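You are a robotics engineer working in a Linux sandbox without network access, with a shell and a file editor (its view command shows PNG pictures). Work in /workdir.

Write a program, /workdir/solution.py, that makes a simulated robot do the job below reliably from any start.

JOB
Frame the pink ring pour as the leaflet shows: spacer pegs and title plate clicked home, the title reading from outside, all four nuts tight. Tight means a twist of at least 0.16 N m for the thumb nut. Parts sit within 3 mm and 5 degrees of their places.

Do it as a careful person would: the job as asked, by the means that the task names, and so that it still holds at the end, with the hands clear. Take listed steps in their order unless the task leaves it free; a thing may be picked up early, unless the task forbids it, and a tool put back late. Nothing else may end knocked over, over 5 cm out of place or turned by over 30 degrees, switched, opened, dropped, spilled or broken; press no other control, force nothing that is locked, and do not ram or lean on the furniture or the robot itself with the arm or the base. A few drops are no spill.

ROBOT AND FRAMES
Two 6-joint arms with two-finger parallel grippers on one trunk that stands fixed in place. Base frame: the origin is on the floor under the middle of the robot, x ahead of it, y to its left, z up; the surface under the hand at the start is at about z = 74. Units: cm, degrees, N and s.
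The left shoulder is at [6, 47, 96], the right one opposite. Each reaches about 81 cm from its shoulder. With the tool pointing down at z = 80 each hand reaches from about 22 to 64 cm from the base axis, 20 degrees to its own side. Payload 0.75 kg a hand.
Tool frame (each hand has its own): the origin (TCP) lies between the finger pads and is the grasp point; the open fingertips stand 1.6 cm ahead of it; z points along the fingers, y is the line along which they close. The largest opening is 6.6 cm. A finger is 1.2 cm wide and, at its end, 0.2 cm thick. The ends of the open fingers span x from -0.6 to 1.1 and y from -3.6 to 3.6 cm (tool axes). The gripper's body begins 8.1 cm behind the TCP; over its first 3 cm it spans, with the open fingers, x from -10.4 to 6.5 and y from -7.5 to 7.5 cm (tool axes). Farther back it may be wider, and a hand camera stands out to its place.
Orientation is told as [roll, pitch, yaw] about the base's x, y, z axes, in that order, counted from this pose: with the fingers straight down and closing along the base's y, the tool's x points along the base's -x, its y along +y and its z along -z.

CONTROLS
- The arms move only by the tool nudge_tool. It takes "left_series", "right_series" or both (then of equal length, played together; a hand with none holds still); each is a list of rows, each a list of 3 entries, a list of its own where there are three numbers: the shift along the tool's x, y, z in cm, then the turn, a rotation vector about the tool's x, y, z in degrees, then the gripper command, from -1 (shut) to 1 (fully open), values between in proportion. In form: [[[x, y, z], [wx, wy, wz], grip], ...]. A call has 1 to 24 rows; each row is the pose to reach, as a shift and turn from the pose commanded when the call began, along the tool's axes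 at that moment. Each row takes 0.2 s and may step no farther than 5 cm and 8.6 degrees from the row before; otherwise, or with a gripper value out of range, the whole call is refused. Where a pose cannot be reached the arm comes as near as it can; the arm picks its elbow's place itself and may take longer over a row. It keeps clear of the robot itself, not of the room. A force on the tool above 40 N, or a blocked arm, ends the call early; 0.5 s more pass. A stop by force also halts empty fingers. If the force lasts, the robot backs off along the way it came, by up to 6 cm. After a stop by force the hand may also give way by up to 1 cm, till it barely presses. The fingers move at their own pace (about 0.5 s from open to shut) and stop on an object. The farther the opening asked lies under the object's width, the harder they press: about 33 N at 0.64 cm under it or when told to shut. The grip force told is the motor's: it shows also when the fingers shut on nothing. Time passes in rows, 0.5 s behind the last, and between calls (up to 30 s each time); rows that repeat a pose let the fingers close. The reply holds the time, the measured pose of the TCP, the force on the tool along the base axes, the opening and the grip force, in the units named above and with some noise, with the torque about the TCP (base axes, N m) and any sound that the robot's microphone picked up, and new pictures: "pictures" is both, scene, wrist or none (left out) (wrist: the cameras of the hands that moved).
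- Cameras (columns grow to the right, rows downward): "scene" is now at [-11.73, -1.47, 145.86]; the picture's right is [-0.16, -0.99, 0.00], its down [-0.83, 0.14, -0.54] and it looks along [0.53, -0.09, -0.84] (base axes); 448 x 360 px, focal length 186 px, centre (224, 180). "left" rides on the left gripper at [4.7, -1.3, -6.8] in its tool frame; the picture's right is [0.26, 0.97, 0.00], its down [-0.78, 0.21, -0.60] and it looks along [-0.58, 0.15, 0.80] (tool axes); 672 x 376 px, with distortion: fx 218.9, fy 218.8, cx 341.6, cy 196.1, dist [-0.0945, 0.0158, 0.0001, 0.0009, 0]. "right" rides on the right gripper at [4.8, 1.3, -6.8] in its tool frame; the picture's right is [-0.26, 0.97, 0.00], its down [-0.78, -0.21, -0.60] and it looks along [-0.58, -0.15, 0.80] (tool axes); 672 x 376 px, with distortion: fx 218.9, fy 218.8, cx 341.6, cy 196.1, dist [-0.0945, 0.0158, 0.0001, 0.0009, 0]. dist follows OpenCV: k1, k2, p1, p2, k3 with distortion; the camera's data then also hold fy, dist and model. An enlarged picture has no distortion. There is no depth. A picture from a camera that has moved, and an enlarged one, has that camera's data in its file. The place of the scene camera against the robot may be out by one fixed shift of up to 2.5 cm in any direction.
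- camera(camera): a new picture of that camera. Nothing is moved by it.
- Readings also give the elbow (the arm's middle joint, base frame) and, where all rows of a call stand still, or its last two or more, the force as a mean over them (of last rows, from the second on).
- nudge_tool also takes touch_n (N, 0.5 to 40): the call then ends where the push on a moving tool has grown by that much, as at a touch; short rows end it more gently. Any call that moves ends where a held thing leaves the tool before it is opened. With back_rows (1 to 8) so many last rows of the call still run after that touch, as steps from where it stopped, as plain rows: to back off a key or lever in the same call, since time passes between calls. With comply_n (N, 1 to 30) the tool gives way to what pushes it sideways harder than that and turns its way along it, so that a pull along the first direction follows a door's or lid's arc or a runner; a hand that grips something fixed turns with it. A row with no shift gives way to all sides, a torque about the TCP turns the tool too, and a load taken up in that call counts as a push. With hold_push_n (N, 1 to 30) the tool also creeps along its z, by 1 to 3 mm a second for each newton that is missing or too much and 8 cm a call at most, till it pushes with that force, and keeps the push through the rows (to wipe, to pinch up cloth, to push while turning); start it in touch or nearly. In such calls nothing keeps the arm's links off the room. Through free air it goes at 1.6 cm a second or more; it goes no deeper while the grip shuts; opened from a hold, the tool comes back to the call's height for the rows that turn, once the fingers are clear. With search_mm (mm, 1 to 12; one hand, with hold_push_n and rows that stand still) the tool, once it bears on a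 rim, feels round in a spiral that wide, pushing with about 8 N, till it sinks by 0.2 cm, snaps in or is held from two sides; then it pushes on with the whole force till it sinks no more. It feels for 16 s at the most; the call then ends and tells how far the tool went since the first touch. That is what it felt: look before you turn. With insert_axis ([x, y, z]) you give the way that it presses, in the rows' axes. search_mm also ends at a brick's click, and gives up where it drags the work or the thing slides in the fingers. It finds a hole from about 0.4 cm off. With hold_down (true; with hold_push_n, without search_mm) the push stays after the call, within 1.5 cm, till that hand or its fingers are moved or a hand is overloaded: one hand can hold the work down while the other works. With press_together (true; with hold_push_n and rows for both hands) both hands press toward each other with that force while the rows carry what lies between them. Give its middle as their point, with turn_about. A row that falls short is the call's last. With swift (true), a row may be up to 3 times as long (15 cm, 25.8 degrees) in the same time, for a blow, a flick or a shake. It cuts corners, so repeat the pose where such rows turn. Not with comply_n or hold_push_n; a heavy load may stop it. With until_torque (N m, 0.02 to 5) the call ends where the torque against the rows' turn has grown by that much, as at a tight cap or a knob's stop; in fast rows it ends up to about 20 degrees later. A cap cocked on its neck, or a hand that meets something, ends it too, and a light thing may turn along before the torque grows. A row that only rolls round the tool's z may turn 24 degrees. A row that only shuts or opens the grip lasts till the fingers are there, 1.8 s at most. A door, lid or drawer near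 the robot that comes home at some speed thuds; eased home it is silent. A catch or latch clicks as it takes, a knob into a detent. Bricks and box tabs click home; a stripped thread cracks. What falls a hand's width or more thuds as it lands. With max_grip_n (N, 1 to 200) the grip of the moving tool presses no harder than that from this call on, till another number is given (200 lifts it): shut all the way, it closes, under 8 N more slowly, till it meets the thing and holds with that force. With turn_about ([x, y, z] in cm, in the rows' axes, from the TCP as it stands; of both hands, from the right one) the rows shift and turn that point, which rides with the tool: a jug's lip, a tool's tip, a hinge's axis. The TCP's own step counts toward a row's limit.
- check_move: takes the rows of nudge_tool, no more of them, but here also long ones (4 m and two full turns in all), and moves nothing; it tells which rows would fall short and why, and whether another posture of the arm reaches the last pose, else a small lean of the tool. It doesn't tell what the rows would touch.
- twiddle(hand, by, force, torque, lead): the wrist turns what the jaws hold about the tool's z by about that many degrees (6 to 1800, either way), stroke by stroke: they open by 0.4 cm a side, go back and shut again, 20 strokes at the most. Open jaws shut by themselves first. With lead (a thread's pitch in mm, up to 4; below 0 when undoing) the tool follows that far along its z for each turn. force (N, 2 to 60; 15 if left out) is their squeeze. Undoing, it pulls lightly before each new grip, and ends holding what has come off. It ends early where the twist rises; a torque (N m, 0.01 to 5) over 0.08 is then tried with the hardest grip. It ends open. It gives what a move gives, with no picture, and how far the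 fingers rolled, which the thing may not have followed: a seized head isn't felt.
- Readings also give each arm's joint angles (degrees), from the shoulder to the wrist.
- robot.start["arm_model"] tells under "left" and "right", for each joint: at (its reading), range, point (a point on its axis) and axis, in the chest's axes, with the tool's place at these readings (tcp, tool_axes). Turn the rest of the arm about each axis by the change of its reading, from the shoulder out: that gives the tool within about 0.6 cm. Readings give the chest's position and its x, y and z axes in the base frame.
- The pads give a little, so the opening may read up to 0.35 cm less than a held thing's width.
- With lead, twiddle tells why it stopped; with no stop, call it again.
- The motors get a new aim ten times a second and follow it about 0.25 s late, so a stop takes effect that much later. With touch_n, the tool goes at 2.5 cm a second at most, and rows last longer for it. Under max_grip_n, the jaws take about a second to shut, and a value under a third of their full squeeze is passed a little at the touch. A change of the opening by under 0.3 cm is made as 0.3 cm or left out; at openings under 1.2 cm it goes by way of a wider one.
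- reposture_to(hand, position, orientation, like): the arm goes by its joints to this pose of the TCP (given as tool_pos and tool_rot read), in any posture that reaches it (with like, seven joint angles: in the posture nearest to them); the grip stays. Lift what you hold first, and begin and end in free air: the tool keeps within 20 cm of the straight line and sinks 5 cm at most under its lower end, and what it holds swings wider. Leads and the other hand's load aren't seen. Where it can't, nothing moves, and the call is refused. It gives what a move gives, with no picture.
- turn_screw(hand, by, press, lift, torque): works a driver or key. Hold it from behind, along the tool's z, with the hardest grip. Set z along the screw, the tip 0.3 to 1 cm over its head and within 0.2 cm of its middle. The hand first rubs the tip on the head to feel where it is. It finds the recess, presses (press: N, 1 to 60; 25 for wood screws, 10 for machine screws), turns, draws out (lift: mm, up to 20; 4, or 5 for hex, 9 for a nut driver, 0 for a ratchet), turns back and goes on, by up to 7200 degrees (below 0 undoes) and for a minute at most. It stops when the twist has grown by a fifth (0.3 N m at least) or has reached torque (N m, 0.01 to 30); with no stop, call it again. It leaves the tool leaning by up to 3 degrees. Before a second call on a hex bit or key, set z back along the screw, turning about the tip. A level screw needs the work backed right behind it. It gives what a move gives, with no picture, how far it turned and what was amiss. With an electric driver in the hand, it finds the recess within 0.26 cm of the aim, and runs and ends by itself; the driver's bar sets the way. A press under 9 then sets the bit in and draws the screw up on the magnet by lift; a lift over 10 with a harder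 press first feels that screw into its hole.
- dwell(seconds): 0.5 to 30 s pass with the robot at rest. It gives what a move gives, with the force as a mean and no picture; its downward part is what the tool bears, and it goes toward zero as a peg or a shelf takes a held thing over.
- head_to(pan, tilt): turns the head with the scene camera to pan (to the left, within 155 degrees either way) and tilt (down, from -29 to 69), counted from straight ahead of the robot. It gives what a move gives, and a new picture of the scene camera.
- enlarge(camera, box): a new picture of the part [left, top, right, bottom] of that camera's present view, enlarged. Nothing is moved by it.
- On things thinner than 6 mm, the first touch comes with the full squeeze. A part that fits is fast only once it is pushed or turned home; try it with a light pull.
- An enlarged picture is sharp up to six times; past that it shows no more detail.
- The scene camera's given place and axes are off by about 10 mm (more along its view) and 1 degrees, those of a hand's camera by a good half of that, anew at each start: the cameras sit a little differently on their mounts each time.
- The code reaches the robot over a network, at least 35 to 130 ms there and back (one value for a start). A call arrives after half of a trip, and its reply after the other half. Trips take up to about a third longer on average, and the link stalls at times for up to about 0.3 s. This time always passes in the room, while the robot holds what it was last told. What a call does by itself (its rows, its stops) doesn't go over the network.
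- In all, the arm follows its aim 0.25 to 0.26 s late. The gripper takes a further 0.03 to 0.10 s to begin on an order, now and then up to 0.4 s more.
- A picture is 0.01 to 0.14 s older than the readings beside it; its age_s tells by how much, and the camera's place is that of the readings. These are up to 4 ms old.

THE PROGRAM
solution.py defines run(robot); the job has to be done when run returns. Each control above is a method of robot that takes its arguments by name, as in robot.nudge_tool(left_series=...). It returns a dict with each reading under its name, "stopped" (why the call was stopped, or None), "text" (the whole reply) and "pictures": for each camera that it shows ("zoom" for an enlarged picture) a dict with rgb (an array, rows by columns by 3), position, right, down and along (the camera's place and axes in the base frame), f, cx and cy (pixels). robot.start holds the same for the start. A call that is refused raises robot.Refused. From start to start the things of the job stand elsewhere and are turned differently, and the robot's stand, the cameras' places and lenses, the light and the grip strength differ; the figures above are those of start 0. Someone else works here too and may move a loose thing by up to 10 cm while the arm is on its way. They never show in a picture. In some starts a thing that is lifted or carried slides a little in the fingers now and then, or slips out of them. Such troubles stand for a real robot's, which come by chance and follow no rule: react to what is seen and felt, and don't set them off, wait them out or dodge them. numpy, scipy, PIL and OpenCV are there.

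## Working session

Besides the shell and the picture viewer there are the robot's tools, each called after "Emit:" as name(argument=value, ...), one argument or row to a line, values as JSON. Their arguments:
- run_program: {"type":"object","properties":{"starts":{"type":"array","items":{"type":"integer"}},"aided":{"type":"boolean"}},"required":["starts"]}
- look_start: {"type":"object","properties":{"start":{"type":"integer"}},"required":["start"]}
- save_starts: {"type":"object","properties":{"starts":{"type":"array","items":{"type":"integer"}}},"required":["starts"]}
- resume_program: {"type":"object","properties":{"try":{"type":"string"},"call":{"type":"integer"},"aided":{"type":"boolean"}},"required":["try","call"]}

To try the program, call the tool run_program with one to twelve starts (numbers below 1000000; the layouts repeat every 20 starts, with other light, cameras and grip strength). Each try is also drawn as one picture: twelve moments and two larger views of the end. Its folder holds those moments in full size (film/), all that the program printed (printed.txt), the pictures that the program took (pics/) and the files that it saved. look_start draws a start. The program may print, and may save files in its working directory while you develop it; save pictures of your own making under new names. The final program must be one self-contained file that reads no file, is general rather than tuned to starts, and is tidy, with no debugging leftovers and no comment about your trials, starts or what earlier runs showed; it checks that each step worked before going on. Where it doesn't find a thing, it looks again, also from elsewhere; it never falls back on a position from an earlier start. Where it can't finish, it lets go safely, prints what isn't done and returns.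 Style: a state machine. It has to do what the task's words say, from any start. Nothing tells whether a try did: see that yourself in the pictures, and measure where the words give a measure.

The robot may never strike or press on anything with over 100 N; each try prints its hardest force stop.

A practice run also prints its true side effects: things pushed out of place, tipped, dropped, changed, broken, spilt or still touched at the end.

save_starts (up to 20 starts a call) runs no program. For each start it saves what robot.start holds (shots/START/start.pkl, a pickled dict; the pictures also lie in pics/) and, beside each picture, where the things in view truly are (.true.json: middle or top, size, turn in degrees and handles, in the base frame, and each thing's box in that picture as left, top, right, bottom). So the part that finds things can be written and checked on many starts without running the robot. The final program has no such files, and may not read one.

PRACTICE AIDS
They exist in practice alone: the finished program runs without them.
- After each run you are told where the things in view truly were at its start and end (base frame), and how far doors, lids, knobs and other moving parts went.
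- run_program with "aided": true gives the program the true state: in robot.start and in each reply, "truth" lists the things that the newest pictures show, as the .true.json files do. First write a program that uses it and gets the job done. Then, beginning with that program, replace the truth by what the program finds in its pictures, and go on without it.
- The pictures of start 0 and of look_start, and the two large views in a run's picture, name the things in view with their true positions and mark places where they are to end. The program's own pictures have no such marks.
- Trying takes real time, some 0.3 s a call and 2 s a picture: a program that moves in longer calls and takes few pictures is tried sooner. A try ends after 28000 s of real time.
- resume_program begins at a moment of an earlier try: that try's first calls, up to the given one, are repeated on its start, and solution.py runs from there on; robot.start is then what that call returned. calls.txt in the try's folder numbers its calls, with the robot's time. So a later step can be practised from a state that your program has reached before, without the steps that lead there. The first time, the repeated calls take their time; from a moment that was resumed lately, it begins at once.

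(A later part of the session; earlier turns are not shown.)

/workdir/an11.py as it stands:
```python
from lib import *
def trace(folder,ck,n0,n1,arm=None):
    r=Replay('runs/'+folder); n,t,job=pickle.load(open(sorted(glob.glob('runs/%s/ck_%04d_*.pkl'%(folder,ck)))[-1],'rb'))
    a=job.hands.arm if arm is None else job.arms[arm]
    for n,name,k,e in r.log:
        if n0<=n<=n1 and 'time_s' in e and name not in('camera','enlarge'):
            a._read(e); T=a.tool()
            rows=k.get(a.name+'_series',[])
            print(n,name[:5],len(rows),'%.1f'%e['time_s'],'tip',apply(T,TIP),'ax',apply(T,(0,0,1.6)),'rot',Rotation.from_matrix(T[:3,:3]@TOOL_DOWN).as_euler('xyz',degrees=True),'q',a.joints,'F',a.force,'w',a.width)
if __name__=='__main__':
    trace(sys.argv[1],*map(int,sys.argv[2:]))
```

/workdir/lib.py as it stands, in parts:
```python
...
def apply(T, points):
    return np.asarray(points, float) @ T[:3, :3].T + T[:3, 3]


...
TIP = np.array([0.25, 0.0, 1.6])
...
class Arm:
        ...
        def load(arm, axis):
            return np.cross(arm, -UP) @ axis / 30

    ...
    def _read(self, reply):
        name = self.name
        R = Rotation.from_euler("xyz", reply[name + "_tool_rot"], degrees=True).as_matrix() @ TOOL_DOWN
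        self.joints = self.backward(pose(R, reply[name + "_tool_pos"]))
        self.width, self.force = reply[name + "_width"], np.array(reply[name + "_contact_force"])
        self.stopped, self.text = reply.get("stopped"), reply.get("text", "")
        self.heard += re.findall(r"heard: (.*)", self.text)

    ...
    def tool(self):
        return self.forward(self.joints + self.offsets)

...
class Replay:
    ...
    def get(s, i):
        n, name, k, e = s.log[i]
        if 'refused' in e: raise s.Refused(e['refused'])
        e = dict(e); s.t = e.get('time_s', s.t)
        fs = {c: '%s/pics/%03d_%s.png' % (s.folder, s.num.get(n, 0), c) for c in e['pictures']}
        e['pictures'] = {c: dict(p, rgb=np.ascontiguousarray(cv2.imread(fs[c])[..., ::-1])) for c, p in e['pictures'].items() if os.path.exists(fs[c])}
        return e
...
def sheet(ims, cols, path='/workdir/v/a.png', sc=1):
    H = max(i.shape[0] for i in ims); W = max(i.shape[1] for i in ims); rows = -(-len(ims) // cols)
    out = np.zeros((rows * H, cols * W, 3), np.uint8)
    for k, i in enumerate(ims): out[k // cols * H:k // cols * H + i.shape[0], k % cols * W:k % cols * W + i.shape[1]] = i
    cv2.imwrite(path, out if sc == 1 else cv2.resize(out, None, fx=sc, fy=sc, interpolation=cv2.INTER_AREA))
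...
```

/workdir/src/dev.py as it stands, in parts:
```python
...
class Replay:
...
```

View /workdir/v/a.png

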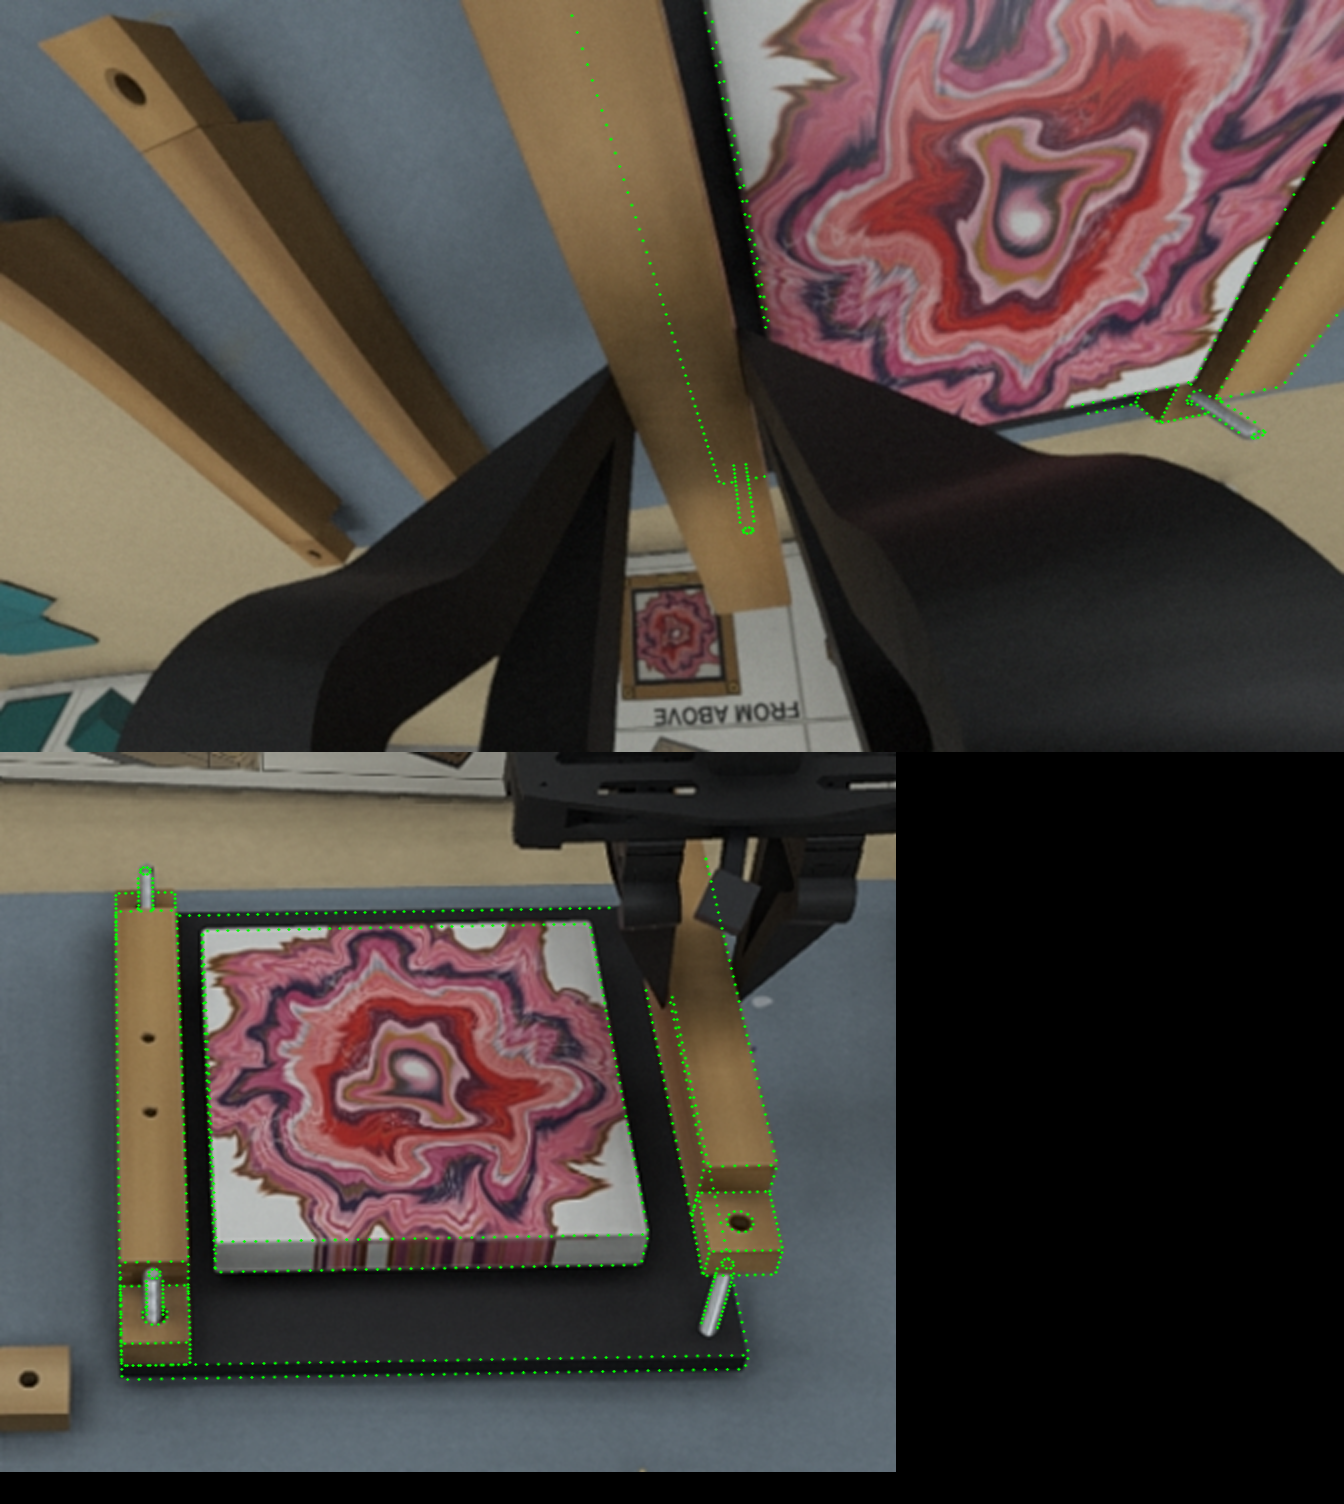

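```bash
cd /workdir && awk '/== #123 198s take/{f=1} /== #146/{f=0} f' runs/034_start6/out.txt | cut -c1-420; echo; awk '/== #261 406s/{f=1} /== #265/{f=0} f' runs/034_start0/out.txt | cut -c1-420;  echo; awk '/== #333 528s/{f=1} /== #380/{f=0} f' runs/034_start2/out.txt | cut -c1-420
```

```text
== #123 198s take
== #123 198s relay
  best_spot 0.6s spacer peg 3.74 [34.47  6.54 76.24 -0.06  0.  ]
  best_spot 0.5s spacer peg 3.74 [34.47  6.54 76.24 -0.06  0.  ]
  examine spacer peg #127 q 0.96 [38.5  20.14 76.15  5.83 33.25] (was [38.68 20.24 76.24 -0.06  0.  ]) 0.2s
    #129 215s nudge_tool: left hand out of reach, approached as far as the arm can: row 4 (row 4: the arm would meet the robot's body; short by 1.2 cm and 1.0 degrees)
relay: the left arm was stopped: out of reach
== #129 215s recover
== #130 216s survey
  frame #135 q 0.95 [51.22 -8.02 75.86  0.03  0.09] 0.0s
  survey 1.8s picture [54.3 15.5 -0.1]; upper rail [ 53.3 -40.9  -0. ]; upper rail [ 53.3 -29.7   0. ]; lower rail [ 48.4 -24.   -3.6]; drilled rail [ 46.2 -35.3   1.5]; spacer peg [38.7 20.2 -0.1]; spacer peg [46.9 28.  -0.1]; thumb nut [ 49.4 -48.6  -0.1]; thumb nut [ 35.  -18.6  -0.1]; thumb nut [ 37.7 -13.6  -0.1]; thumb nut [ 44.8 -48.6  -0.1]; title plate [33.7  0.4 -0.1]
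== #135 223s choose
  plan 0.3s back [51.22 -8.02 75.84  0.03  0.  ] seat 0 stay True
== #135 223s take
== #135 223s relay
  best_spot 0.6s spacer peg 3.69 [34.47  6.54 76.24 -0.06  0.  ]
  best_spot 0.5s spacer peg 3.69 [34.47  6.54 76.24 -0.06  0.  ]
  examine spacer peg #138 q 0.95 [38.52 20.14 76.16  5.79 33.22] (was [38.68 20.24 76.24 -0.06  0.  ]) 0.2s
    #140 238s nudge_tool: left hand out of reach, approached as far as the arm can: row 4 (row 4: the arm would meet the robot's body; short by 1.3 cm and 1.0 degrees)
relay: the left arm was stopped: out of reach
== #140 238s recover
== #141 239s survey
  frame #146 q 0.95 [51.22 -8.02 75.86  0.03  0.09] 0.0s
  survey 1.9s picture [54.2 15.5 -0.1]; upper rail [ 53.3 -40.9  -0. ]; upper rail [ 53.3 -29.7   0. ]; lower rail [ 48.4 -24.   -3.6]; drilled rail [ 46.2 -35.4   1.5]; spacer peg [39.1 20.2 -0.1]; spacer peg [46.9 28.  -0.1]; thumb nut [ 49.4 -48.6  -0.1]; thumb nut [ 37.7 -13.6  -0.1]; thumb nut [ 35.  -18.6  -0.1]; thumb nut [ 44.8 -48.6  -0.1]; title plate [33.7  0.4 -0.1]

== #261 406s verify
    #262 406s nudge_tool: left hand out of reach, approached as far as the arm can: row 1 (row 1: joint 6 at its end (1 is at the shoulder); short by 1.0 cm and 0.0 degrees)
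verify: the left arm was stopped: out of reach
== #262 406s recover
== #263 407s verify
    #264 408s nudge_tool: left hand out of reach, approached as far as the arm can: row 2 (row 2: joint 6 at its end (1 is at the shoulder); short by 2.8 cm and 1.0 degrees)
verify: the left arm was stopped: out of reach
== #264 408s recover

== #333 528s choose
  plan 0.9s back [ 47.54  -9.02  75.71 -90.66   0.  ] seat 6 stay False
== #333 528s make_room
  frame #337 q 0.93 [46.64 -6.49 75.74 -0.96  0.42] 0.0s
  survey 1.3s upper rail [ 48.3 -39.3  -0.7]; lower rail [ 48.6 -22.5  -0.6]; upper rail [ 48.5 -28.1  -0.6]; thumb nut [ 29.8 -44.7  -0.9]; thumb nut [ 31.5 -13.3  -0.9]; thumb nut [ 44.8 -44.9  -0.9]; thumb nut [ 29.6 -20.1  -0.9]; title plate [ 30.1  -1.9 165.7]
== #337 533s turn_frame
  grip 0.1s right [-9.8  -6.    1.75] n 23/33
  frame #339 q 0.88 [46.64 -6.53 75.67 -1.02  0.21] 0.0s
  grasp right #346 tip [ 36.74 -12.36  77.32] miss [ 0.   -0.05  0.2 ] rot [-0.18 -0.03  0.42] F [-4.9 -7.9  4.7] w 2.36
  frame #349 q 0.74 [ 48.55  -4.45  75.69 -71.63   0.15] 0.3s
  frame #353 q 0.85 [ 48.61  -4.38  75.7  -71.15   0.33] 0.0s
== #353 560s turn_frame
  grip 0.0s left [-9.8  -4.5   1.75] n 13/13
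  frame #356 q 0.83 [ 48.65  -4.33  75.74 -71.08   0.15] 0.0s
  grasp left #362 tip [41.19  3.52 77.43] miss [-0.04  0.02  0.06] rot [ 0.07 -0.38 -0.17] F [-3.3  3.5  2.4] w 2.36
  frame #364 q 0.73 [ 49.43  -7.65  75.68 -87.65   0.29] 0.2s
  frame #366 q 0.59 [ 48.26  -8.44  75.71 -88.45   0.32] 0.2s
  frame #368 q 0.61 [  71.33  -15.62   75.73 -132.3     0.06] 0.6s
    #371 599s nudge_tool: left hand out of reach, approached as far as the arm can: row 3 (row 3: joint 2 at its end (1 is at the shoulder); short by 0.4 cm and 1.0 degrees)
turn_frame: the left arm was stopped: out of reach
== #371 599s recover
== #375 605s survey
survey: the frame is not to be seen
== #379 609s recover
```

```bash
cd /workdir && python3 an11.py 034_start0 236 237 272 | cut -c1-220; python3 an11.py 034_start6 123 124 129 | cut -c1-220;  python3 an11.py 034_start6 349 350 356 | cut -c1-220; grep -h "out of reach" runs/034_start*/out.txt | grep -o "row [0-9]*: .*;" | sed 's/row [0-9]*: //; s/; short.*//' | sort | uniq -c
```

```text
237 nudge 14 376.3 tip [46.49 -7.55 84.87] ax [46.24 -7.54 84.87] rot [ 70.78  -0.04 179.08] q [ 39.71  54.65  68.72  93.42  48.32 154.82] F [-5.3  4.5  1.8] w 1.73
240 nudge 4 377.9 tip [46.76 -7.76 84.38] ax [46.51 -7.76 84.38] rot [ 70.4    0.06 178.87] q [ 39.7   55.88  66.94  92.34  48.28 155.79] F [-5.6  4.6  1.7] w 1.73
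241 nudge 3 379.1 tip [47.4  -7.47 83.11] ax [47.15 -7.46 83.11] rot [ 70.    -0.04 179.25] q [ 39.15  57.75  65.53  92.15  48.29 155.61] F [-7.2  4.9  2.1] w 1.73
242 nudge 3 380.3 tip [47.26 -7.49 82.74] ax [47.01 -7.49 82.75] rot [ 70.58  -0.44 179.17] q [ 39.14  58.33  65.59  93.31  48.78 154.71] F [-2.   1.   1.9] w 1.73
243 nudge 3 381.5 tip [47.13 -7.71 82.55] ax [46.88 -7.7  82.55] rot [ 70.38  -0.24 179.26] q [ 39.47  58.51  65.48  93.43  48.29 154.53] F [-0.9  1.5  1.2] w 1.73
244 nudge 3 382.6 tip [47.04 -7.63 82.1 ] ax [46.79 -7.63 82.1 ] rot [ 70.07  -0.44 179.15] q [ 39.46  58.87  65.49  93.29  48.33 154.49] F [-3.3  3.9  1.5] w 1.73
245 nudge 3 383.8 tip [47.02 -7.66 82.12] ax [46.77 -7.66 82.12] rot [ 70.17  -0.24 179.05] q [ 39.48  58.89  65.48  93.41  48.37 154.2 ] F [-1.7  0.8  2.2] w 1.73
246 nudge 3 385.0 tip [46.91 -7.65 82.  ] ax [46.66 -7.65 82.  ] rot [ 70.07  -0.44 178.95] q [ 39.52  58.95  65.56  93.33  48.46 154.31] F [-1.4  2.3  0.3] w 1.73
247 nudge 3 386.2 tip [46.94 -7.67 81.99] ax [46.69 -7.67 81.99] rot [ 70.17  -0.54 179.05] q [ 39.52  59.01  65.52  93.52  48.44 154.29] F [-3.6  3.6  2.2] w 1.73
248 nudge 3 387.4 tip [47.04 -7.66 81.83] ax [46.79 -7.66 81.83] rot [ 69.87  -0.34 179.24] q [ 39.53  59.13  65.39  93.31  48.08 154.33] F [-3.1  3.2  1.4] w 1.73
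249 nudge 3 388.5 tip [47.04 -7.67 81.82] ax [46.79 -7.67 81.82] rot [ 69.87  -0.34 179.24] q [ 39.54  59.15  65.36  93.31  48.07 154.34] F [-3.1  3.   0.7] w 1.73
250 nudge 3 389.7 tip [47.03 -7.68 81.81] ax [46.78 -7.68 81.81] rot [ 69.87  -0.34 179.24] q [ 39.56  59.17  65.36  93.33  48.06 154.32] F [-2.1  1.7  0.9] w 1.73
251 nudge 7 391.7 tip [47.01 -7.72 80.78] ax [46.76 -7.71 80.78] rot [ 69.94   0.06 179.24] q [ 39.63  60.51  64.9   94.37  47.98 152.61] F [-2.9  3.2  2.6] w 1.73
252 nudge 7 393.7 tip [46.95 -7.61 80.38] ax [46.7  -7.61 80.38] rot [ 71.09   0.36 178.99] q [ 39.43  61.29  65.08  96.36  48.96 150.13] F [ 1.2 -2.4  4.3] w 1.73
253 nudge 2 395.7 tip [46.95 -7.62 80.37] ax [46.7  -7.62 80.37] rot [ 71.09   0.26 178.99] q [ 39.43  61.33  65.01  96.32  48.99 150.28] F [-2.1  2.3  0.1] w 2.45
254 nudge 2 396.9 tip [46.92 -7.63 80.39] ax [46.67 -7.62 80.38] rot [ 71.19   0.26 178.99] q [ 39.44  61.31  65.12  96.52  49.04 150.09] F [-0.1 -1.1 -0.4] w 3.25
255 nudge 2 398.0 tip [46.9  -7.63 80.4 ] ax [46.65 -7.62 80.39] rot [ 71.19   0.26 178.89] q [ 39.43  61.31  65.08  96.42  49.12 150.14] F [ 0.7 -1.2 -0.7] w 4.25
256 nudge 2 399.2 tip [46.93 -7.6  80.35] ax [46.68 -7.6  80.35] rot [ 71.09   0.06 179.09] q [ 39.43  61.29  65.15  96.43  48.97 150.35] F [ 1.1 -0.4 -0.9] w 5.35
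257 nudge 2 400.4 tip [46.94 -7.62 80.38] ax [46.69 -7.61 80.37] rot [ 71.19   0.26 178.99] q [ 39.42  61.34  65.08  96.49  49.05 150.11] F [0.1 0.3 1.4] w 6.55
258 nudge 4 401.8 tip [46.74 -6.68 78.93] ax [46.49 -6.68 78.92] rot [ 66.53   0.06 179.49] q [ 39.42  60.22  67.1   92.14  46.38 152.8 ] F [ 6.3 -5.5 -5.5] w 6.55
259 nudge 3 402.9 tip [46.67 -5.9  78.87] ax [46.42 -5.9  78.87] rot [ 63.69   0.06 178.96] q [ 39.07  58.74  68.16  87.66  45.72 155.9 ] F [ 5.6 -6.1 -4.5] w 6.55
260 nudge 3 404.1 tip [46.91 -4.58 78.73] ax [46.66 -4.58 78.73] rot [ 56.76   0.32 179.55] q [ 39.07  55.9   69.33  76.85  42.69 165.  ] F [ 5.2 -4.  -4.4] w 6.55
261 nudge 5 405.7 tip [46.65 -3.86 85.16] ax [46.4  -3.85 85.16] rot [ 56.72   0.52 179.12] q [ 38.57  47.31  72.58  70.96  44.76 172.14] F [ 6.8 -4.8 -4.1] w 6.55
262 nudge 24 406.5 tip [46.75 -3.76 87.83] ax [46.5  -3.76 87.82] rot [ 57.29   0.52 179.23] q [ 38.35  44.63  72.48  69.05  45.87 175.28] F [ 4.8 -4.6 -3.9] w 6.55
263 repos 0 407.3 tip [46.76 -3.75 87.85] ax [46.51 -3.75 87.84] rot [ 57.3    0.52 179.23] q [ 38.34  44.61  72.46  69.02  45.89 175.31] F [ 5.1 -4.2 -2.5] w 6.55
264 nudge 24 408.3 tip [46.87 -3.82 90.54] ax [46.62 -3.82 90.54] rot [ 58.79   2.23 179.3 ] q [ 38.3   41.92  72.96  69.21  45.92 175.19] F [ 6.  -5.4 -2.7] w 6.55
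265 repos 0 409.1 tip [46.87 -3.81 90.55] ax [46.62 -3.81 90.55] rot [ 58.79   2.23 179.3 ] q [ 38.29  41.9   72.98  69.21  45.93 175.19] F [ 5.9 -5.6 -3.7] w 6.55
266 nudge 24 410.1 tip [46.88 -3.76 93.2 ] ax [46.63 -3.76 93.19] rot [ 60.29   3.34 179.46] q [ 38.16  39.3   73.39  69.38  46.29 175.59] F [ 6.7 -5.3 -1.4] w 6.55
267 repos 0 410.9 tip [46.87 -3.79 93.25] ax [46.62 -3.79 93.24] rot [ 60.49   3.24 179.47] q [ 38.14  39.33  73.36  69.64  46.37 175.49] F [ 6.4 -4.7 -1.2] w 6.55
268 nudge 24 411.9 tip [46.86 -3.78 95.37] ax [46.61 -3.78 95.35] rot [ 61.88   4.64 179.74] q [ 38.13  37.24  73.84  70.23  46.19 175.05] F [ 5.5 -4.7 -2.6] w 6.55
269 repos 0 412.7 tip [46.87 -3.77 95.38] ax [46.62 -3.77 95.36] rot [ 61.88   4.64 179.74] q [ 38.12  37.24  73.83  70.21  46.21 175.06] F [ 4.1 -4.4 -2.9] w 6.55
270 nudge 24 418.1 tip [ 41.31  24.95 103.19] ax [ 41.42  25.14 103.07] rot [-21.03  27.76  59.82] q [ 16.04  -1.34 101.46  32.74  68.46  74.52] F [ 5.6 -2.5  1.1] w 6.55
271 nudge 18 422.2 tip [ 26.12  47.15 101.3 ] ax [ 26.37  47.1  101.31] rot [-1.31 -2.55 -9.53] q [ -2.57 -31.27 124.97   1.18  85.28  -9.17] F [ 3.  -1.1  1.8] w 6.55
272 nudge 0 426.6 tip [ 25.97  47.17 101.28] ax [ 26.22  47.13 101.29] rot [ -1.2   -2.44 -10.03] q [ -2.54 -31.51 125.16   1.07  85.42  -9.63] F [ 0.5 -0.7  0.9] w 6.55
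124 nudge 18 204.2 tip [ 25.71 -46.93 100.57] ax [ 25.95 -46.89 100.58] rot [-0.21 -0.47 10.  ] q [  1.29 -30.29 125.77  -2.6   84.21 -11.35] F [3.4 1.1 2.8] w 3.65
125 nudge 0 208.2 tip [ 25.65 -46.94 100.52] ax [ 25.9  -46.89 100.53] rot [-0.11 -0.37 10.  ] q [  1.19 -30.3  125.87  -2.52  84.23 -11.47] F [4. 1. 2.] w 3.65
128 nudge 0 214.1 tip [ 25.58 -46.97 100.5 ] ax [ 25.83 -46.92 100.51] rot [-0.12 -0.27 10.01] q [  1.13 -30.37 125.95  -2.54  84.31 -11.53] F [2.2 0.5 1.2] w 3.65
129 nudge 0 215.4 tip [ 25.57 -46.97 100.49] ax [ 25.82 -46.92 100.5 ] rot [-0.12 -0.27 10.01] q [  1.13 -30.39 125.98  -2.54  84.3  -11.53] F [1.9 1.  1.3] w 3.65
350 nudge 16 626.4 tip [39.88 20.23 81.6 ] ax [40.12 20.23 81.56] rot [ 0.01  7.8  -0.34] q [35.44 30.42 91.99  6.09 64.14 32.23] F [-0.3 -0.1  2. ] w 4.74
353 nudge 24 632.2 tip [36.67 21.19 84.64] ax [36.51 21.06 84.5 ] rot [  20.78   34.12 -139.58] q [ 57.94  13.16 126.26 -61.05  40.12 -39.4 ] F [ 3.3 -4.4 -2.9] w 4.74
354 nudge 8 633.8 tip [35.06 20.09 81.38] ax [34.88 20.04 81.22] rot [  11.23   39.76 -165.03] q [ 60.47  16.91 131.6  -78.1   34.57 -39.77] F [ 0.2 -0.6  2.1] w 4.74
355 nudge 2 635.0 tip [34.98 20.12 81.32] ax [34.79 20.07 81.16] rot [  11.33   39.55 -164.93] q [ 60.48  16.88 131.74 -78.1   34.39 -39.59] F [ 0.3 -0.2  1.7] w 5.54
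356 nudge 8 637.2 tip [31.39 19.87 86.04] ax [31.21 19.82 85.88] rot [  12.38   39.81 -164.19] q [ 67.05   6.67 133.84 -65.26  40.34 -49.03] F [ 2.3 -3.7 -3.4] w 5.54
      1 joint 2 at its end (1 is at the shoulder);
      7 joint 6 at its end (1 is at the shoulder);
     15 the arm would meet the robot's body;
```

```bash
cd /workdir && cat > an13.py <<'EOF'
from an12 import *
for s in (8,2,0,6):
    n,t,job=pickle.load(open(sorted(glob.glob('runs/034_start%d/ck_*'%s))[-1],'rb')); print(s,'flip',job.fitter.flip)
r=Replay('runs/034_start6'); a=job.arms[0]
for n,name,k,e in r.log:
    if "robot's body" in e.get('text',''):
        a._read(e); T=a.tool(); print(n,'tip',apply(T,TIP),'wrist',apply(T,(0,0,-20)),'motor',apply(T,(-10.4,0,-10.3)),'cam',apply(T,(6.5,0,-7)),'slide',apply(T,(0,7.6,-8)),apply(T,(0,-7.6,-8)),a.joints, e['text'].split('short by')[1][:25])
EOF
python3 an13.py; grep -n "arm_model" -r start0/* | head -2; python3 -c "
import pickle
d=pickle.load(open('shots/0/start.pkl','rb')); print([k for k in d])"
```

```text
8 flip 1
2 flip 1
0 flip 1
6 flip 1
129 tip [34.43 20.04 84.27] wrist [17.86 20.79 98.11] motor [18.48 19.34 83.97] cam [31.95 21.   94.56] slide [27.29 12.8  91.1 ] [26.66 27.91 89.53] [ 65.25  14.13 134.65 -85.1   42.52 -36.44]  1.2 cm and 1.0 degrees)

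140 tip [34.48 20.05 84.3 ] wrist [17.93 20.77 98.17] motor [18.53 19.34 84.03] cam [32.02 21.   94.6 ] slide [27.36 12.8  91.13] [26.71 27.91 89.58] [ 65.13  14.07 134.53 -84.81  42.45 -36.84]  1.3 cm and 1.0 degrees)

206 tip [34.39 20.   84.38] wrist [17.84 20.7  98.24] motor [18.44 19.25 84.11] cam [31.92 20.96 94.68] slide [27.28 12.75 91.22] [26.6  27.85 89.65] [ 65.35  13.95 134.47 -84.39  42.63 -36.99]  1.3 cm and 1.0 degrees)

217 tip [34.36 20.02 84.34] wrist [17.82 20.67 98.22] motor [18.41 19.21 84.09] cam [31.91 20.98 94.64] slide [27.29 12.74 91.2 ] [26.55 27.84 89.61] [ 65.4   14.01 134.43 -84.16  42.67 -36.9 ]  1.3 cm and 1.0 degrees)

228 tip [34.34 20.07 84.38] wrist [17.78 20.72 98.24] motor [18.39 19.25 84.1 ] cam [31.87 21.04 94.67] slide [27.26 12.8  91.24] [26.52 27.89 89.63] [ 65.44  13.91 134.57 -84.3   42.75 -36.69]  1.4 cm and 1.0 degrees)

239 tip [34.47 20.06 84.35] wrist [17.89 20.81 98.18] motor [18.52 19.32 84.05] cam [31.98 21.05 94.64] slide [27.35 12.83 91.2 ] [26.67 27.92 89.58] [ 65.17  13.99 134.65 -85.04  42.52 -36.36]  1.3 cm and 1.0 degrees)

250 tip [34.34 20.14 84.26] wrist [17.78 20.82 98.12] motor [18.39 19.36 83.98] cam [31.87 21.11 94.55] slide [27.25 12.88 91.11] [26.53 27.98 89.52] [ 65.35  14.03 134.78 -84.77  42.63 -36.32]  1.3 cm and 1.0 degrees)

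261 tip [34.44 20.03 84.3 ] wrist [17.86 20.69 98.13] motor [18.49 19.22 84.  ] cam [31.95 21.01 94.59] slide [27.35 12.76 91.15] [26.61 27.86 89.54] [ 65.32  14.19 134.45 -84.65  42.76 -36.42]  1.3 cm and 1.0 degrees)

272 tip [34.42 20.02 84.23] wrist [17.91 20.74 98.14] motor [18.47 19.26 84.  ] cam [31.98 21.01 94.53] slide [27.34 12.78 91.11] [26.64 27.88 89.5 ] [ 65.19  14.14 134.51 -84.67  42.35 -36.57]  1.1 cm and 1.0 degrees)

286 tip [34.37 20.37 84.21] wrist [17.89 22.04 98.07] motor [18.47 21.77 83.87] cam [31.93 20.75 94.55] slide [26.29 13.55 90.39] [27.63 28.69 90.15] [ 64.11  12.88 137.05 -89.89  40.24 -41.47]  1.1 cm and 1.0 degrees)

297 tip [34.42 20.04 84.37] wrist [17.86 20.76 98.23] motor [18.47 19.28 84.09] cam [31.95 21.02 94.66] slide [27.32 12.79 91.23] [26.62 27.89 89.62] [ 65.26  13.93 134.57 -84.62  42.56 -36.69]  1.3 cm and 1.0 degrees)

308 tip [34.43 20.14 84.29] wrist [17.85 20.76 98.12] motor [18.49 19.29 83.99] cam [31.94 21.11 94.58] slide [27.36 12.85 91.14] [26.59 27.95 89.53] [ 65.28  14.12 134.61 -84.7   42.78 -36.28]  1.3 cm and 1.0 degrees)

319 tip [34.39 20.06 84.19] wrist [17.86 20.66 98.08] motor [18.44 19.24 83.94] cam [31.94 20.99 94.49] slide [27.33 12.76 91.03] [26.58 27.86 89.49] [ 65.34  14.31 134.39 -84.3   42.69 -36.8 ]  1.1 cm and 1.0 degrees)

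330 tip [34.43 19.95 84.31] wrist [17.88 20.61 98.18] motor [18.48 19.08 84.06] cam [31.97 20.95 94.6 ] slide [27.38 12.68 91.2 ] [26.59 27.77 89.54] [ 65.34  14.19 134.26 -84.29  42.66 -36.5 ]  1.3 cm and 1.0 degrees)

354 tip [35.06 20.09 81.38] wrist [20.7  20.6  97.51] motor [19.34 18.28 83.55] cam [34.06 21.55 91.87] slide [29.59 12.84 89.6 ] [27.56 27.73 87.33] [ 60.47  16.91 131.6  -78.1   34.57 -39.77]  1.2 cm and 0.0 degrees)

['stopped', 'text', 'time_s', 'left_tool_pos', 'left_tool_rot', 'left_contact_force', 'left_torque', 'left_width', 'left_gripper_force', 'left_joint angles', 'left_elbow', 'right_tool_pos', 'right_tool_rot', 'right_contact_force', 'right_torque', 'right_width', 'right_gripper_force', 'right_joint angles', 'right_elbow', 'chest position', 'chest axes', 'head pan, tilt', 'pictures', 'arm_model']
```

```bash
cd /workdir && python3 an11.py 034_start8 843 848 862 | cut -c1-220; python3 an11.py 034_start8 549 554 569 | cut -c1-220;  python3 an11.py 034_start0 623 628 647 | cut -c1-220
```

```text
848 nudge 3 1334.4 tip [33.75 -4.13 79.71] ax [33.88 -3.92 79.71] rot [ 0.31 -0.19 56.72] q [56.75 41.22 74.61  2.33 63.15 -0.  ] F [0.  0.7 1.9] w 3.04
849 nudge 3 1335.6 tip [33.73 -4.18 79.51] ax [33.87 -3.97 79.51] rot [ 0.32 -0.09 56.83] q [56.73 41.38 74.72  2.34 62.98 -0.14] F [-0.1  0.9  1.2] w 3.04
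850 nudge 3 1336.7 tip [33.76 -4.15 79.19] ax [33.9  -3.94 79.19] rot [ 0.32 -0.09 56.74] q [56.72 41.75 74.7   2.35 62.63 -0.06] F [-0.7  1.2  2.1] w 3.04
851 nudge 2 1337.9 tip [33.75 -4.15 79.18] ax [33.89 -3.94 79.18] rot [ 0.32 -0.09 56.74] q [56.73 41.75 74.72  2.35 62.61 -0.05] F [-1.8 -1.8  3.4] w 1.89
852 nudge 7 1341.2 tip [33.92 -3.68 79.12] ax [33.9  -3.93 79.12] rot [ -0.23   0.14 -94.56] q [ 56.75  41.89  74.59   2.28  62.69 151.29] F [-1.8 -2.2  5.7] w 1.89
853 nudge 2 1342.3 tip [33.93 -3.77 79.06] ax [33.91 -4.02 79.06] rot [ -0.22   0.04 -94.75] q [ 56.71  41.88  74.72   2.23  62.64 151.48] F [-1.  -1.2  1.2] w 3.08
854 nudge 14 1345.7 tip [34.03 -4.19 78.61] ax [33.81 -4.31 78.62] rot [   0.34   -0.65 -152.38] q [  56.7    42.22   75.03    2.01   62.66 -150.81] F [-3.7 -4.3  1.1] w 3.08
855 nudge 2 1346.8 tip [34.02 -4.09 78.63] ax [33.8  -4.21 78.63] rot [   0.14   -0.46 -151.87] q [  56.74   42.16   75.09    2.1    62.39 -151.32] F [-1.3 -1.7  2. ] w 1.77
856 nudge 14 1352.2 tip [34.   -4.31 78.54] ax [33.98 -4.56 78.55] rot [ -0.65  -0.97 -94.56] q [ 56.35  42.37  74.89   2.1   63.07 150.99] F [-3.2 -3.6  1.6] w 1.77
857 nudge 2 1353.3 tip [34.04 -4.22 78.57] ax [34.01 -4.47 78.58] rot [ -0.63  -0.76 -95.15] q [ 56.34  42.37  74.83   2.21  62.94 151.52] F [-1.4 -1.9  0.6] w 3.06
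858 nudge 14 1357.2 tip [35.64 -4.78 78.62] ax [35.41 -4.89 78.62] rot [   0.34    0.43 -153.15] q [  55.07   42.32   74.83    1.42   61.81 -151.39] F [ 6.1  2.5 -0.5] w 3.2
859 nudge 2 1358.3 tip [34.83 -4.43 78.65] ax [34.61 -4.55 78.65] rot [   0.24   -0.18 -152.27] q [  55.87   42.3    74.79    1.84   62.36 -151.67] F [ 2.1 -1.3 -0.2] w 0.0
860 nudge 2 1359.3 tip [34.94 -4.59 78.66] ax [34.72 -4.7  78.66] rot [   0.45   -0.28 -152.27] q [  55.73   42.3    74.78    1.7    62.55 -151.74] F [ 2.3 -1.   1. ] w 0.78
861 nudge 8 1361.4 tip [34.62 -4.29 84.46] ax [34.4  -4.4  84.47] rot [   0.14   -0.33 -152.12] q [  56.09   37.46   71.72    2.02   70.35 -151.68] F [ 0.3  1.2 -3.2] w 0.81
862 repos 0 1362.2 tip [34.64 -4.3  84.58] ax [34.42 -4.41 84.58] rot [   0.24   -0.33 -152.03] q [  56.09   37.42   71.56    1.93   70.59 -151.73] F [-1.1 -0.9 -2.1] w 0.81
554 nudge 3 859.4 tip [ 37.18 -14.5   79.65] ax [ 37.36 -14.32  79.65] rot [-0.14  0.21 46.27] q [46.04 31.35 93.25  1.82 54.79 -0.01] F [0.1 0.3 2.2] w 3.06
555 nudge 3 860.5 tip [ 37.25 -14.46  79.11] ax [ 37.43 -14.28  79.11] rot [-0.12 -0.1  45.8 ] q [46.01 31.88 93.53  1.83 53.66  0.43] F [1.9 1.1 0.4] w 3.06
556 nudge 2 861.7 tip [ 37.22 -14.45  79.1 ] ax [ 37.4  -14.27  79.1 ] rot [-0.12 -0.1  45.8 ] q [46.05 31.87 93.58  1.83 53.63  0.46] F [-1.5 -1.7  2.5] w 1.75
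557 nudge 7 863.6 tip [ 37.6  -13.94  79.07] ax [ 37.53 -14.18  79.07] rot [   0.34    0.22 -105.4 ] q [ 46.03  32.    93.41   1.74  53.41 151.7 ] F [1.9 2.8 2. ] w 1.75
558 nudge 2 864.8 tip [ 37.53 -14.14  79.05] ax [ 37.46 -14.39  79.05] rot [   0.35   -0.28 -105.81] q [ 46.03  31.96  93.51   1.45  53.78 152.28] F [-2.1 -1.1  0.9] w 3.15
559 nudge 14 868.1 tip [ 37.63 -14.4   78.97] ax [ 37.39 -14.47  78.97] rot [   0.51   -0.34 -162.42] q [  45.95   32.14   93.36    1.64   54.21 -151.3 ] F [-0.9 -0.7  1.4] w 3.15
560 nudge 2 869.3 tip [ 37.66 -14.32  78.96] ax [ 37.42 -14.4   78.96] rot [   0.41   -0.16 -161.82] q [  45.98   32.15   93.37    1.63   53.98 -151.87] F [-1.3 -0.7  3.1] w 1.84
561 nudge 14 874.6 tip [ 37.48 -14.19  78.89] ax [ 37.42 -14.43  78.89] rot [   0.02   -0.39 -104.9 ] q [ 45.92  32.2   93.46   1.73  53.85 151.1 ] F [0.7 0.7 2.7] w 1.82
562 nudge 2 875.8 tip [ 37.59 -14.2   78.89] ax [ 37.52 -14.44  78.89] rot [   0.34   -0.38 -105.5 ] q [ 45.95  32.2   93.45   1.4   53.7  151.93] F [ 0.4 -0.5  0.8] w 3.08
563 nudge 14 879.2 tip [ 37.65 -14.46  78.87] ax [ 37.42 -14.53  78.87] rot [   0.51   -0.36 -161.92] q [  45.87   32.23   93.45    1.64   54.06 -151.89] F [-1.  -0.9  1.2] w 3.08
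564 nudge 2 880.3 tip [ 37.64 -14.42  78.87] ax [ 37.41 -14.5   78.87] rot [   0.41   -0.37 -161.72] q [  45.86   32.23   93.45    1.75   54.01 -152.16] F [-1.   0.6  2.6] w 1.86
565 nudge 14 885.7 tip [ 37.48 -14.34  78.81] ax [ 37.41 -14.58  78.81] rot [  -0.09   -0.59 -104.9 ] q [ 45.79  32.24  93.56   1.72  53.93 150.97] F [ 0.4 -0.7  3.1] w 1.84
566 nudge 2 886.8 tip [ 37.49 -14.33  78.81] ax [ 37.42 -14.57  78.81] rot [  -0.06   -0.58 -105.9 ] q [ 45.8   32.25  93.55   1.72  53.91 151.98] F [ 1.2 -0.1  1.2] w 3.06
567 nudge 14 890.3 tip [ 37.71 -14.51  78.79] ax [ 37.48 -14.58  78.79] rot [   0.51   -0.35 -162.42] q [  45.77   32.32   93.46    1.64   53.94 -151.49] F [-0.9 -0.6 -0.2] w 3.06
568 nudge 2 891.4 tip [ 37.69 -14.49  78.79] ax [ 37.46 -14.56  78.79] rot [   0.51   -0.36 -162.12] q [  45.8    32.32   93.46    1.65   53.95 -151.76] F [0.6 0.8 0.2] w 1.89
628 nudge 3 923.2 tip [ 38.93 -19.94  79.64] ax [ 39.13 -19.79  79.64] rot [ 0.2  -0.1  36.25] q [ 39.72  27.63 100.16   1.01  50.9   -0.02] F [0.2 1.4 2.1] w 2.95
629 nudge 3 924.4 tip [ 38.77 -20.05  79.28] ax [ 38.97 -19.9   79.28] rot [ 0.17  0.5  36.45] q [ 39.74  28.1  100.2    1.02  51.    -0.2 ] F [-0.5  0.4  1.1] w 2.95
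630 nudge 2 925.6 tip [ 38.74 -20.09  79.27] ax [ 38.94 -19.94  79.27] rot [ 0.17  0.61 36.65] q [ 39.72  28.09 100.24   1.03  51.07  -0.42] F [-0.8 -1.5  6.4] w 1.8
631 nudge 7 928.8 tip [ 39.26 -19.39  79.25] ax [ 39.16 -19.62  79.24] rot [  -0.07    0.36 -114.55] q [ 39.87  28.18 100.14   1.05  50.19 150.9 ] F [3.  0.8 2.4] w 1.75
632 nudge 2 930.0 tip [ 39.17 -19.5   79.11] ax [ 39.06 -19.72  79.11] rot [  -0.24    0.05 -115.35] q [ 39.83  28.32 100.21   1.07  50.33 151.65] F [1.  0.7 1.5] w 3.05
633 nudge 14 933.3 tip [ 39.09 -19.86  78.99] ax [ 38.84 -19.9   78.99] rot [  -0.07   -0.66 -172.35] q [  39.75   28.32  100.51    1.29   50.51 -151.57] F [0.1 0.9 1. ] w 3.05
634 nudge 2 934.5 tip [ 39.09 -19.86  78.98] ax [ 38.84 -19.9   78.98] rot [  -0.08   -0.68 -171.75] q [  39.75   28.33  100.5     1.3    50.51 -152.18] F [-1.4  0.9  2.7] w 1.82
635 nudge 14 940.3 tip [ 38.87 -19.79  78.89] ax [ 38.76 -20.02  78.89] rot [  -0.71   -0.67 -115.44] q [ 39.72  28.45 100.51   1.22  50.75 151.55] F [-0.1  0.3  0.7] w 1.75
636 nudge 2 941.5 tip [ 38.93 -19.88  78.88] ax [ 38.82 -20.1   78.88] rot [  -0.49   -0.76 -115.85] q [ 39.7   28.43 100.56   0.93  50.71 152.11] F [0.9 1.2 0.8] w 3.05
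637 nudge 14 944.8 tip [ 38.9  -20.07  78.78] ax [ 38.65 -20.1   78.79] rot [   0.26   -1.14 -172.76] q [  39.72   28.48  100.72    1.27   50.71 -151.18] F [-2.5 -2.5  2.2] w 3.05
638 nudge 2 946.0 tip [ 38.9  -20.01  78.78] ax [ 38.65 -20.04  78.78] rot [   0.14   -1.06 -172.15] q [  39.75   28.46  100.76    1.32   50.57 -151.79] F [-1.3 -1.2  2.4] w 1.85
639 nudge 14 951.4 tip [ 38.65 -20.07  78.74] ax [ 38.55 -20.3   78.75] rot [  -0.99   -1.38 -114.84] q [ 39.64  28.54 100.71   1.13  51.23 150.93] F [-3.3 -2.6  2.6] w 1.77
640 nudge 2 952.6 tip [ 38.8  -19.96  78.7 ] ax [ 38.69 -20.18  78.71] rot [  -0.7    -0.97 -115.34] q [ 39.68  28.58 100.74   1.04  50.66 151.52] F [-1.7 -0.7  0.4] w 3.08
641 nudge 14 955.9 tip [ 39.02 -20.05  78.71] ax [ 38.77 -20.08  78.71] rot [   0.15   -0.94 -173.15] q [  39.63   28.59  100.7     1.25   50.4  -150.86] F [-1.4 -1.   1.5] w 3.08
642 nudge 2 957.1 tip [ 39.11 -20.07  78.72] ax [ 38.86 -20.11  78.72] rot [   0.23   -0.75 -172.65] q [  39.63   28.59  100.67    1.02   50.3  -151.22] F [ 0.  -0.8  0.7] w 1.8
643 nudge 14 963.3 tip [ 38.66 -19.66  78.64] ax [ 38.56 -19.89  78.64] rot [  -0.62   -0.66 -114.44] q [ 40.07  28.61 100.82   1.12  50.24 150.96] F [-1.2  0.   0.3] w 1.75
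644 nudge 2 964.5 tip [ 38.71 -19.75  78.65] ax [ 38.6  -19.97  78.66] rot [  -0.5    -0.86 -115.14] q [ 40.04  28.63 100.76   0.88  50.4  151.78] F [-1.2 -1.   0.8] w 3.05
645 nudge 14 967.9 tip [ 39.01 -20.01  78.65] ax [ 38.76 -20.04  78.65] rot [   0.34   -0.85 -172.15] q [  39.8    28.7   100.64    0.97   50.36 -151.52] F [1.6 1.6 0.2] w 3.05
646 nudge 2 969.0 tip [ 39.07 -19.99  78.66] ax [ 38.82 -20.03  78.66] rot [   0.23   -0.76 -171.85] q [  39.74   28.69  100.62    1.03   50.26 -151.91] F [-0.1  1.2  0.7] w 1.8
```

```bash
cd /workdir && for s in 8 0 6; do awk '/== #(465|542|675) /{f=1} f' runs/034_start$s/out.txt | grep '^  frame' | awk '{printf "%s:%s ", $2,$4}' | cut -c1-1500; echo; echo; done; ls runs/034_start8/f_0[5-8]*fr* | head -30
```

```text
#469:0.95 #471:0.82 #486:0.76 #488:0.80 #492:0.72 #505:0.87 #517:0.95 #535:0.79 #548:0.82 #575:0.69 #589:0.69 #605:0.86 #625:0.88 #644:0.87 #663:0.87 #682:0.87 #700:0.88 #718:0.88 #737:0.86 #750:0.68 #763:0.80 #782:0.87 #787:0.97 #789:0.81 #797:0.64 #801:0.83 #803:0.75 #811:0.70 #821:0.94 #833:0.84 #842:0.82 #865:0.62 #879:0.61 #890:0.80 #910:0.90 #928:0.87 #946:0.88 #965:0.87 #983:0.78 #1060:0.94 #1074:0.88 #1084:0.75 #1107:0.82 #1127:0.80 #1146:0.79 #1164:0.80 


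#546:0.92 #548:0.74 #557:0.73 #566:0.89 #577:0.74 #593:0.75 #610:0.86 #622:0.75 #653:0.64 #667:0.63 #677:0.79 #697:0.81 #716:0.83 #734:0.82 #753:0.84 #772:0.85 #790:0.86 #806:0.85 #814:0.92 #842:0.83 #861:0.85 #880:0.83 #898:0.84 #917:0.83 #936:0.83 #955:0.82 #969:0.63 #982:0.94 #1002:0.82 #1020:0.83 #1025:0.86 #1028:0.84 #1044:0.90 #1061:0.86 #1073:0.80 #1102:0.83 #1121:0.81 #1139:0.82 #1158:0.82 #1177:0.84 #1196:0.85 #1215:0.84 #1228:0.69 #1240:0.66 #1260:0.86 #1279:0.64 #1294:0.64 #1305:0.77 #1323:0.83 #1411:0.85 #1423:0.89 #1454:0.78 #1471:0.87 #1488:0.82 #1505:0.86 #1524:0.81 #1545:0.80 


#680:0.93 #682:0.89 #692:0.80 #694:0.76 #696:0.71 #700:0.73 #711:0.86 #730:0.95 #743:0.89 #750:0.80 #781:0.92 #800:0.93 #819:0.92 #837:0.92 #856:0.93 #874:0.94 #892:0.92 #905:0.62 #924:0.90 #943:0.91 #957:0.91 #971:0.91 #995:0.87 #1017:0.87 #1037:0.86 #1058:0.78 #1076:0.83 #1095:0.85 #1115:0.85 #1129:0.77 #1140:0.86 #1160:0.85 #1179:0.84 #1184:0.93 #1186:0.83 #1203:0.96 #1215:0.90 #1227:0.81 #1255:0.84 


runs/034_start8/f_0535_fr0.jpg
runs/034_start8/f_0575_fr0.jpg
runs/034_start8/f_0589_fr0.jpg
runs/034_start8/f_0750_fr0.jpg
runs/034_start8/f_0797_fr0.jpg
runs/034_start8/f_0803_fr0.jpg
runs/034_start8/f_0811_fr0.jpg
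runs/034_start8/f_0865_fr0.jpg
runs/034_start8/f_0879_fr0.jpg
```

```bash
cd /workdir && python3 -c "
from lib import *
sheet([cv2.imread('runs/034_start8/f_%04d_fr0.jpg'%n) for n in (535,575,589,797,811,865)],2)
"
```

```text
(no output)
```

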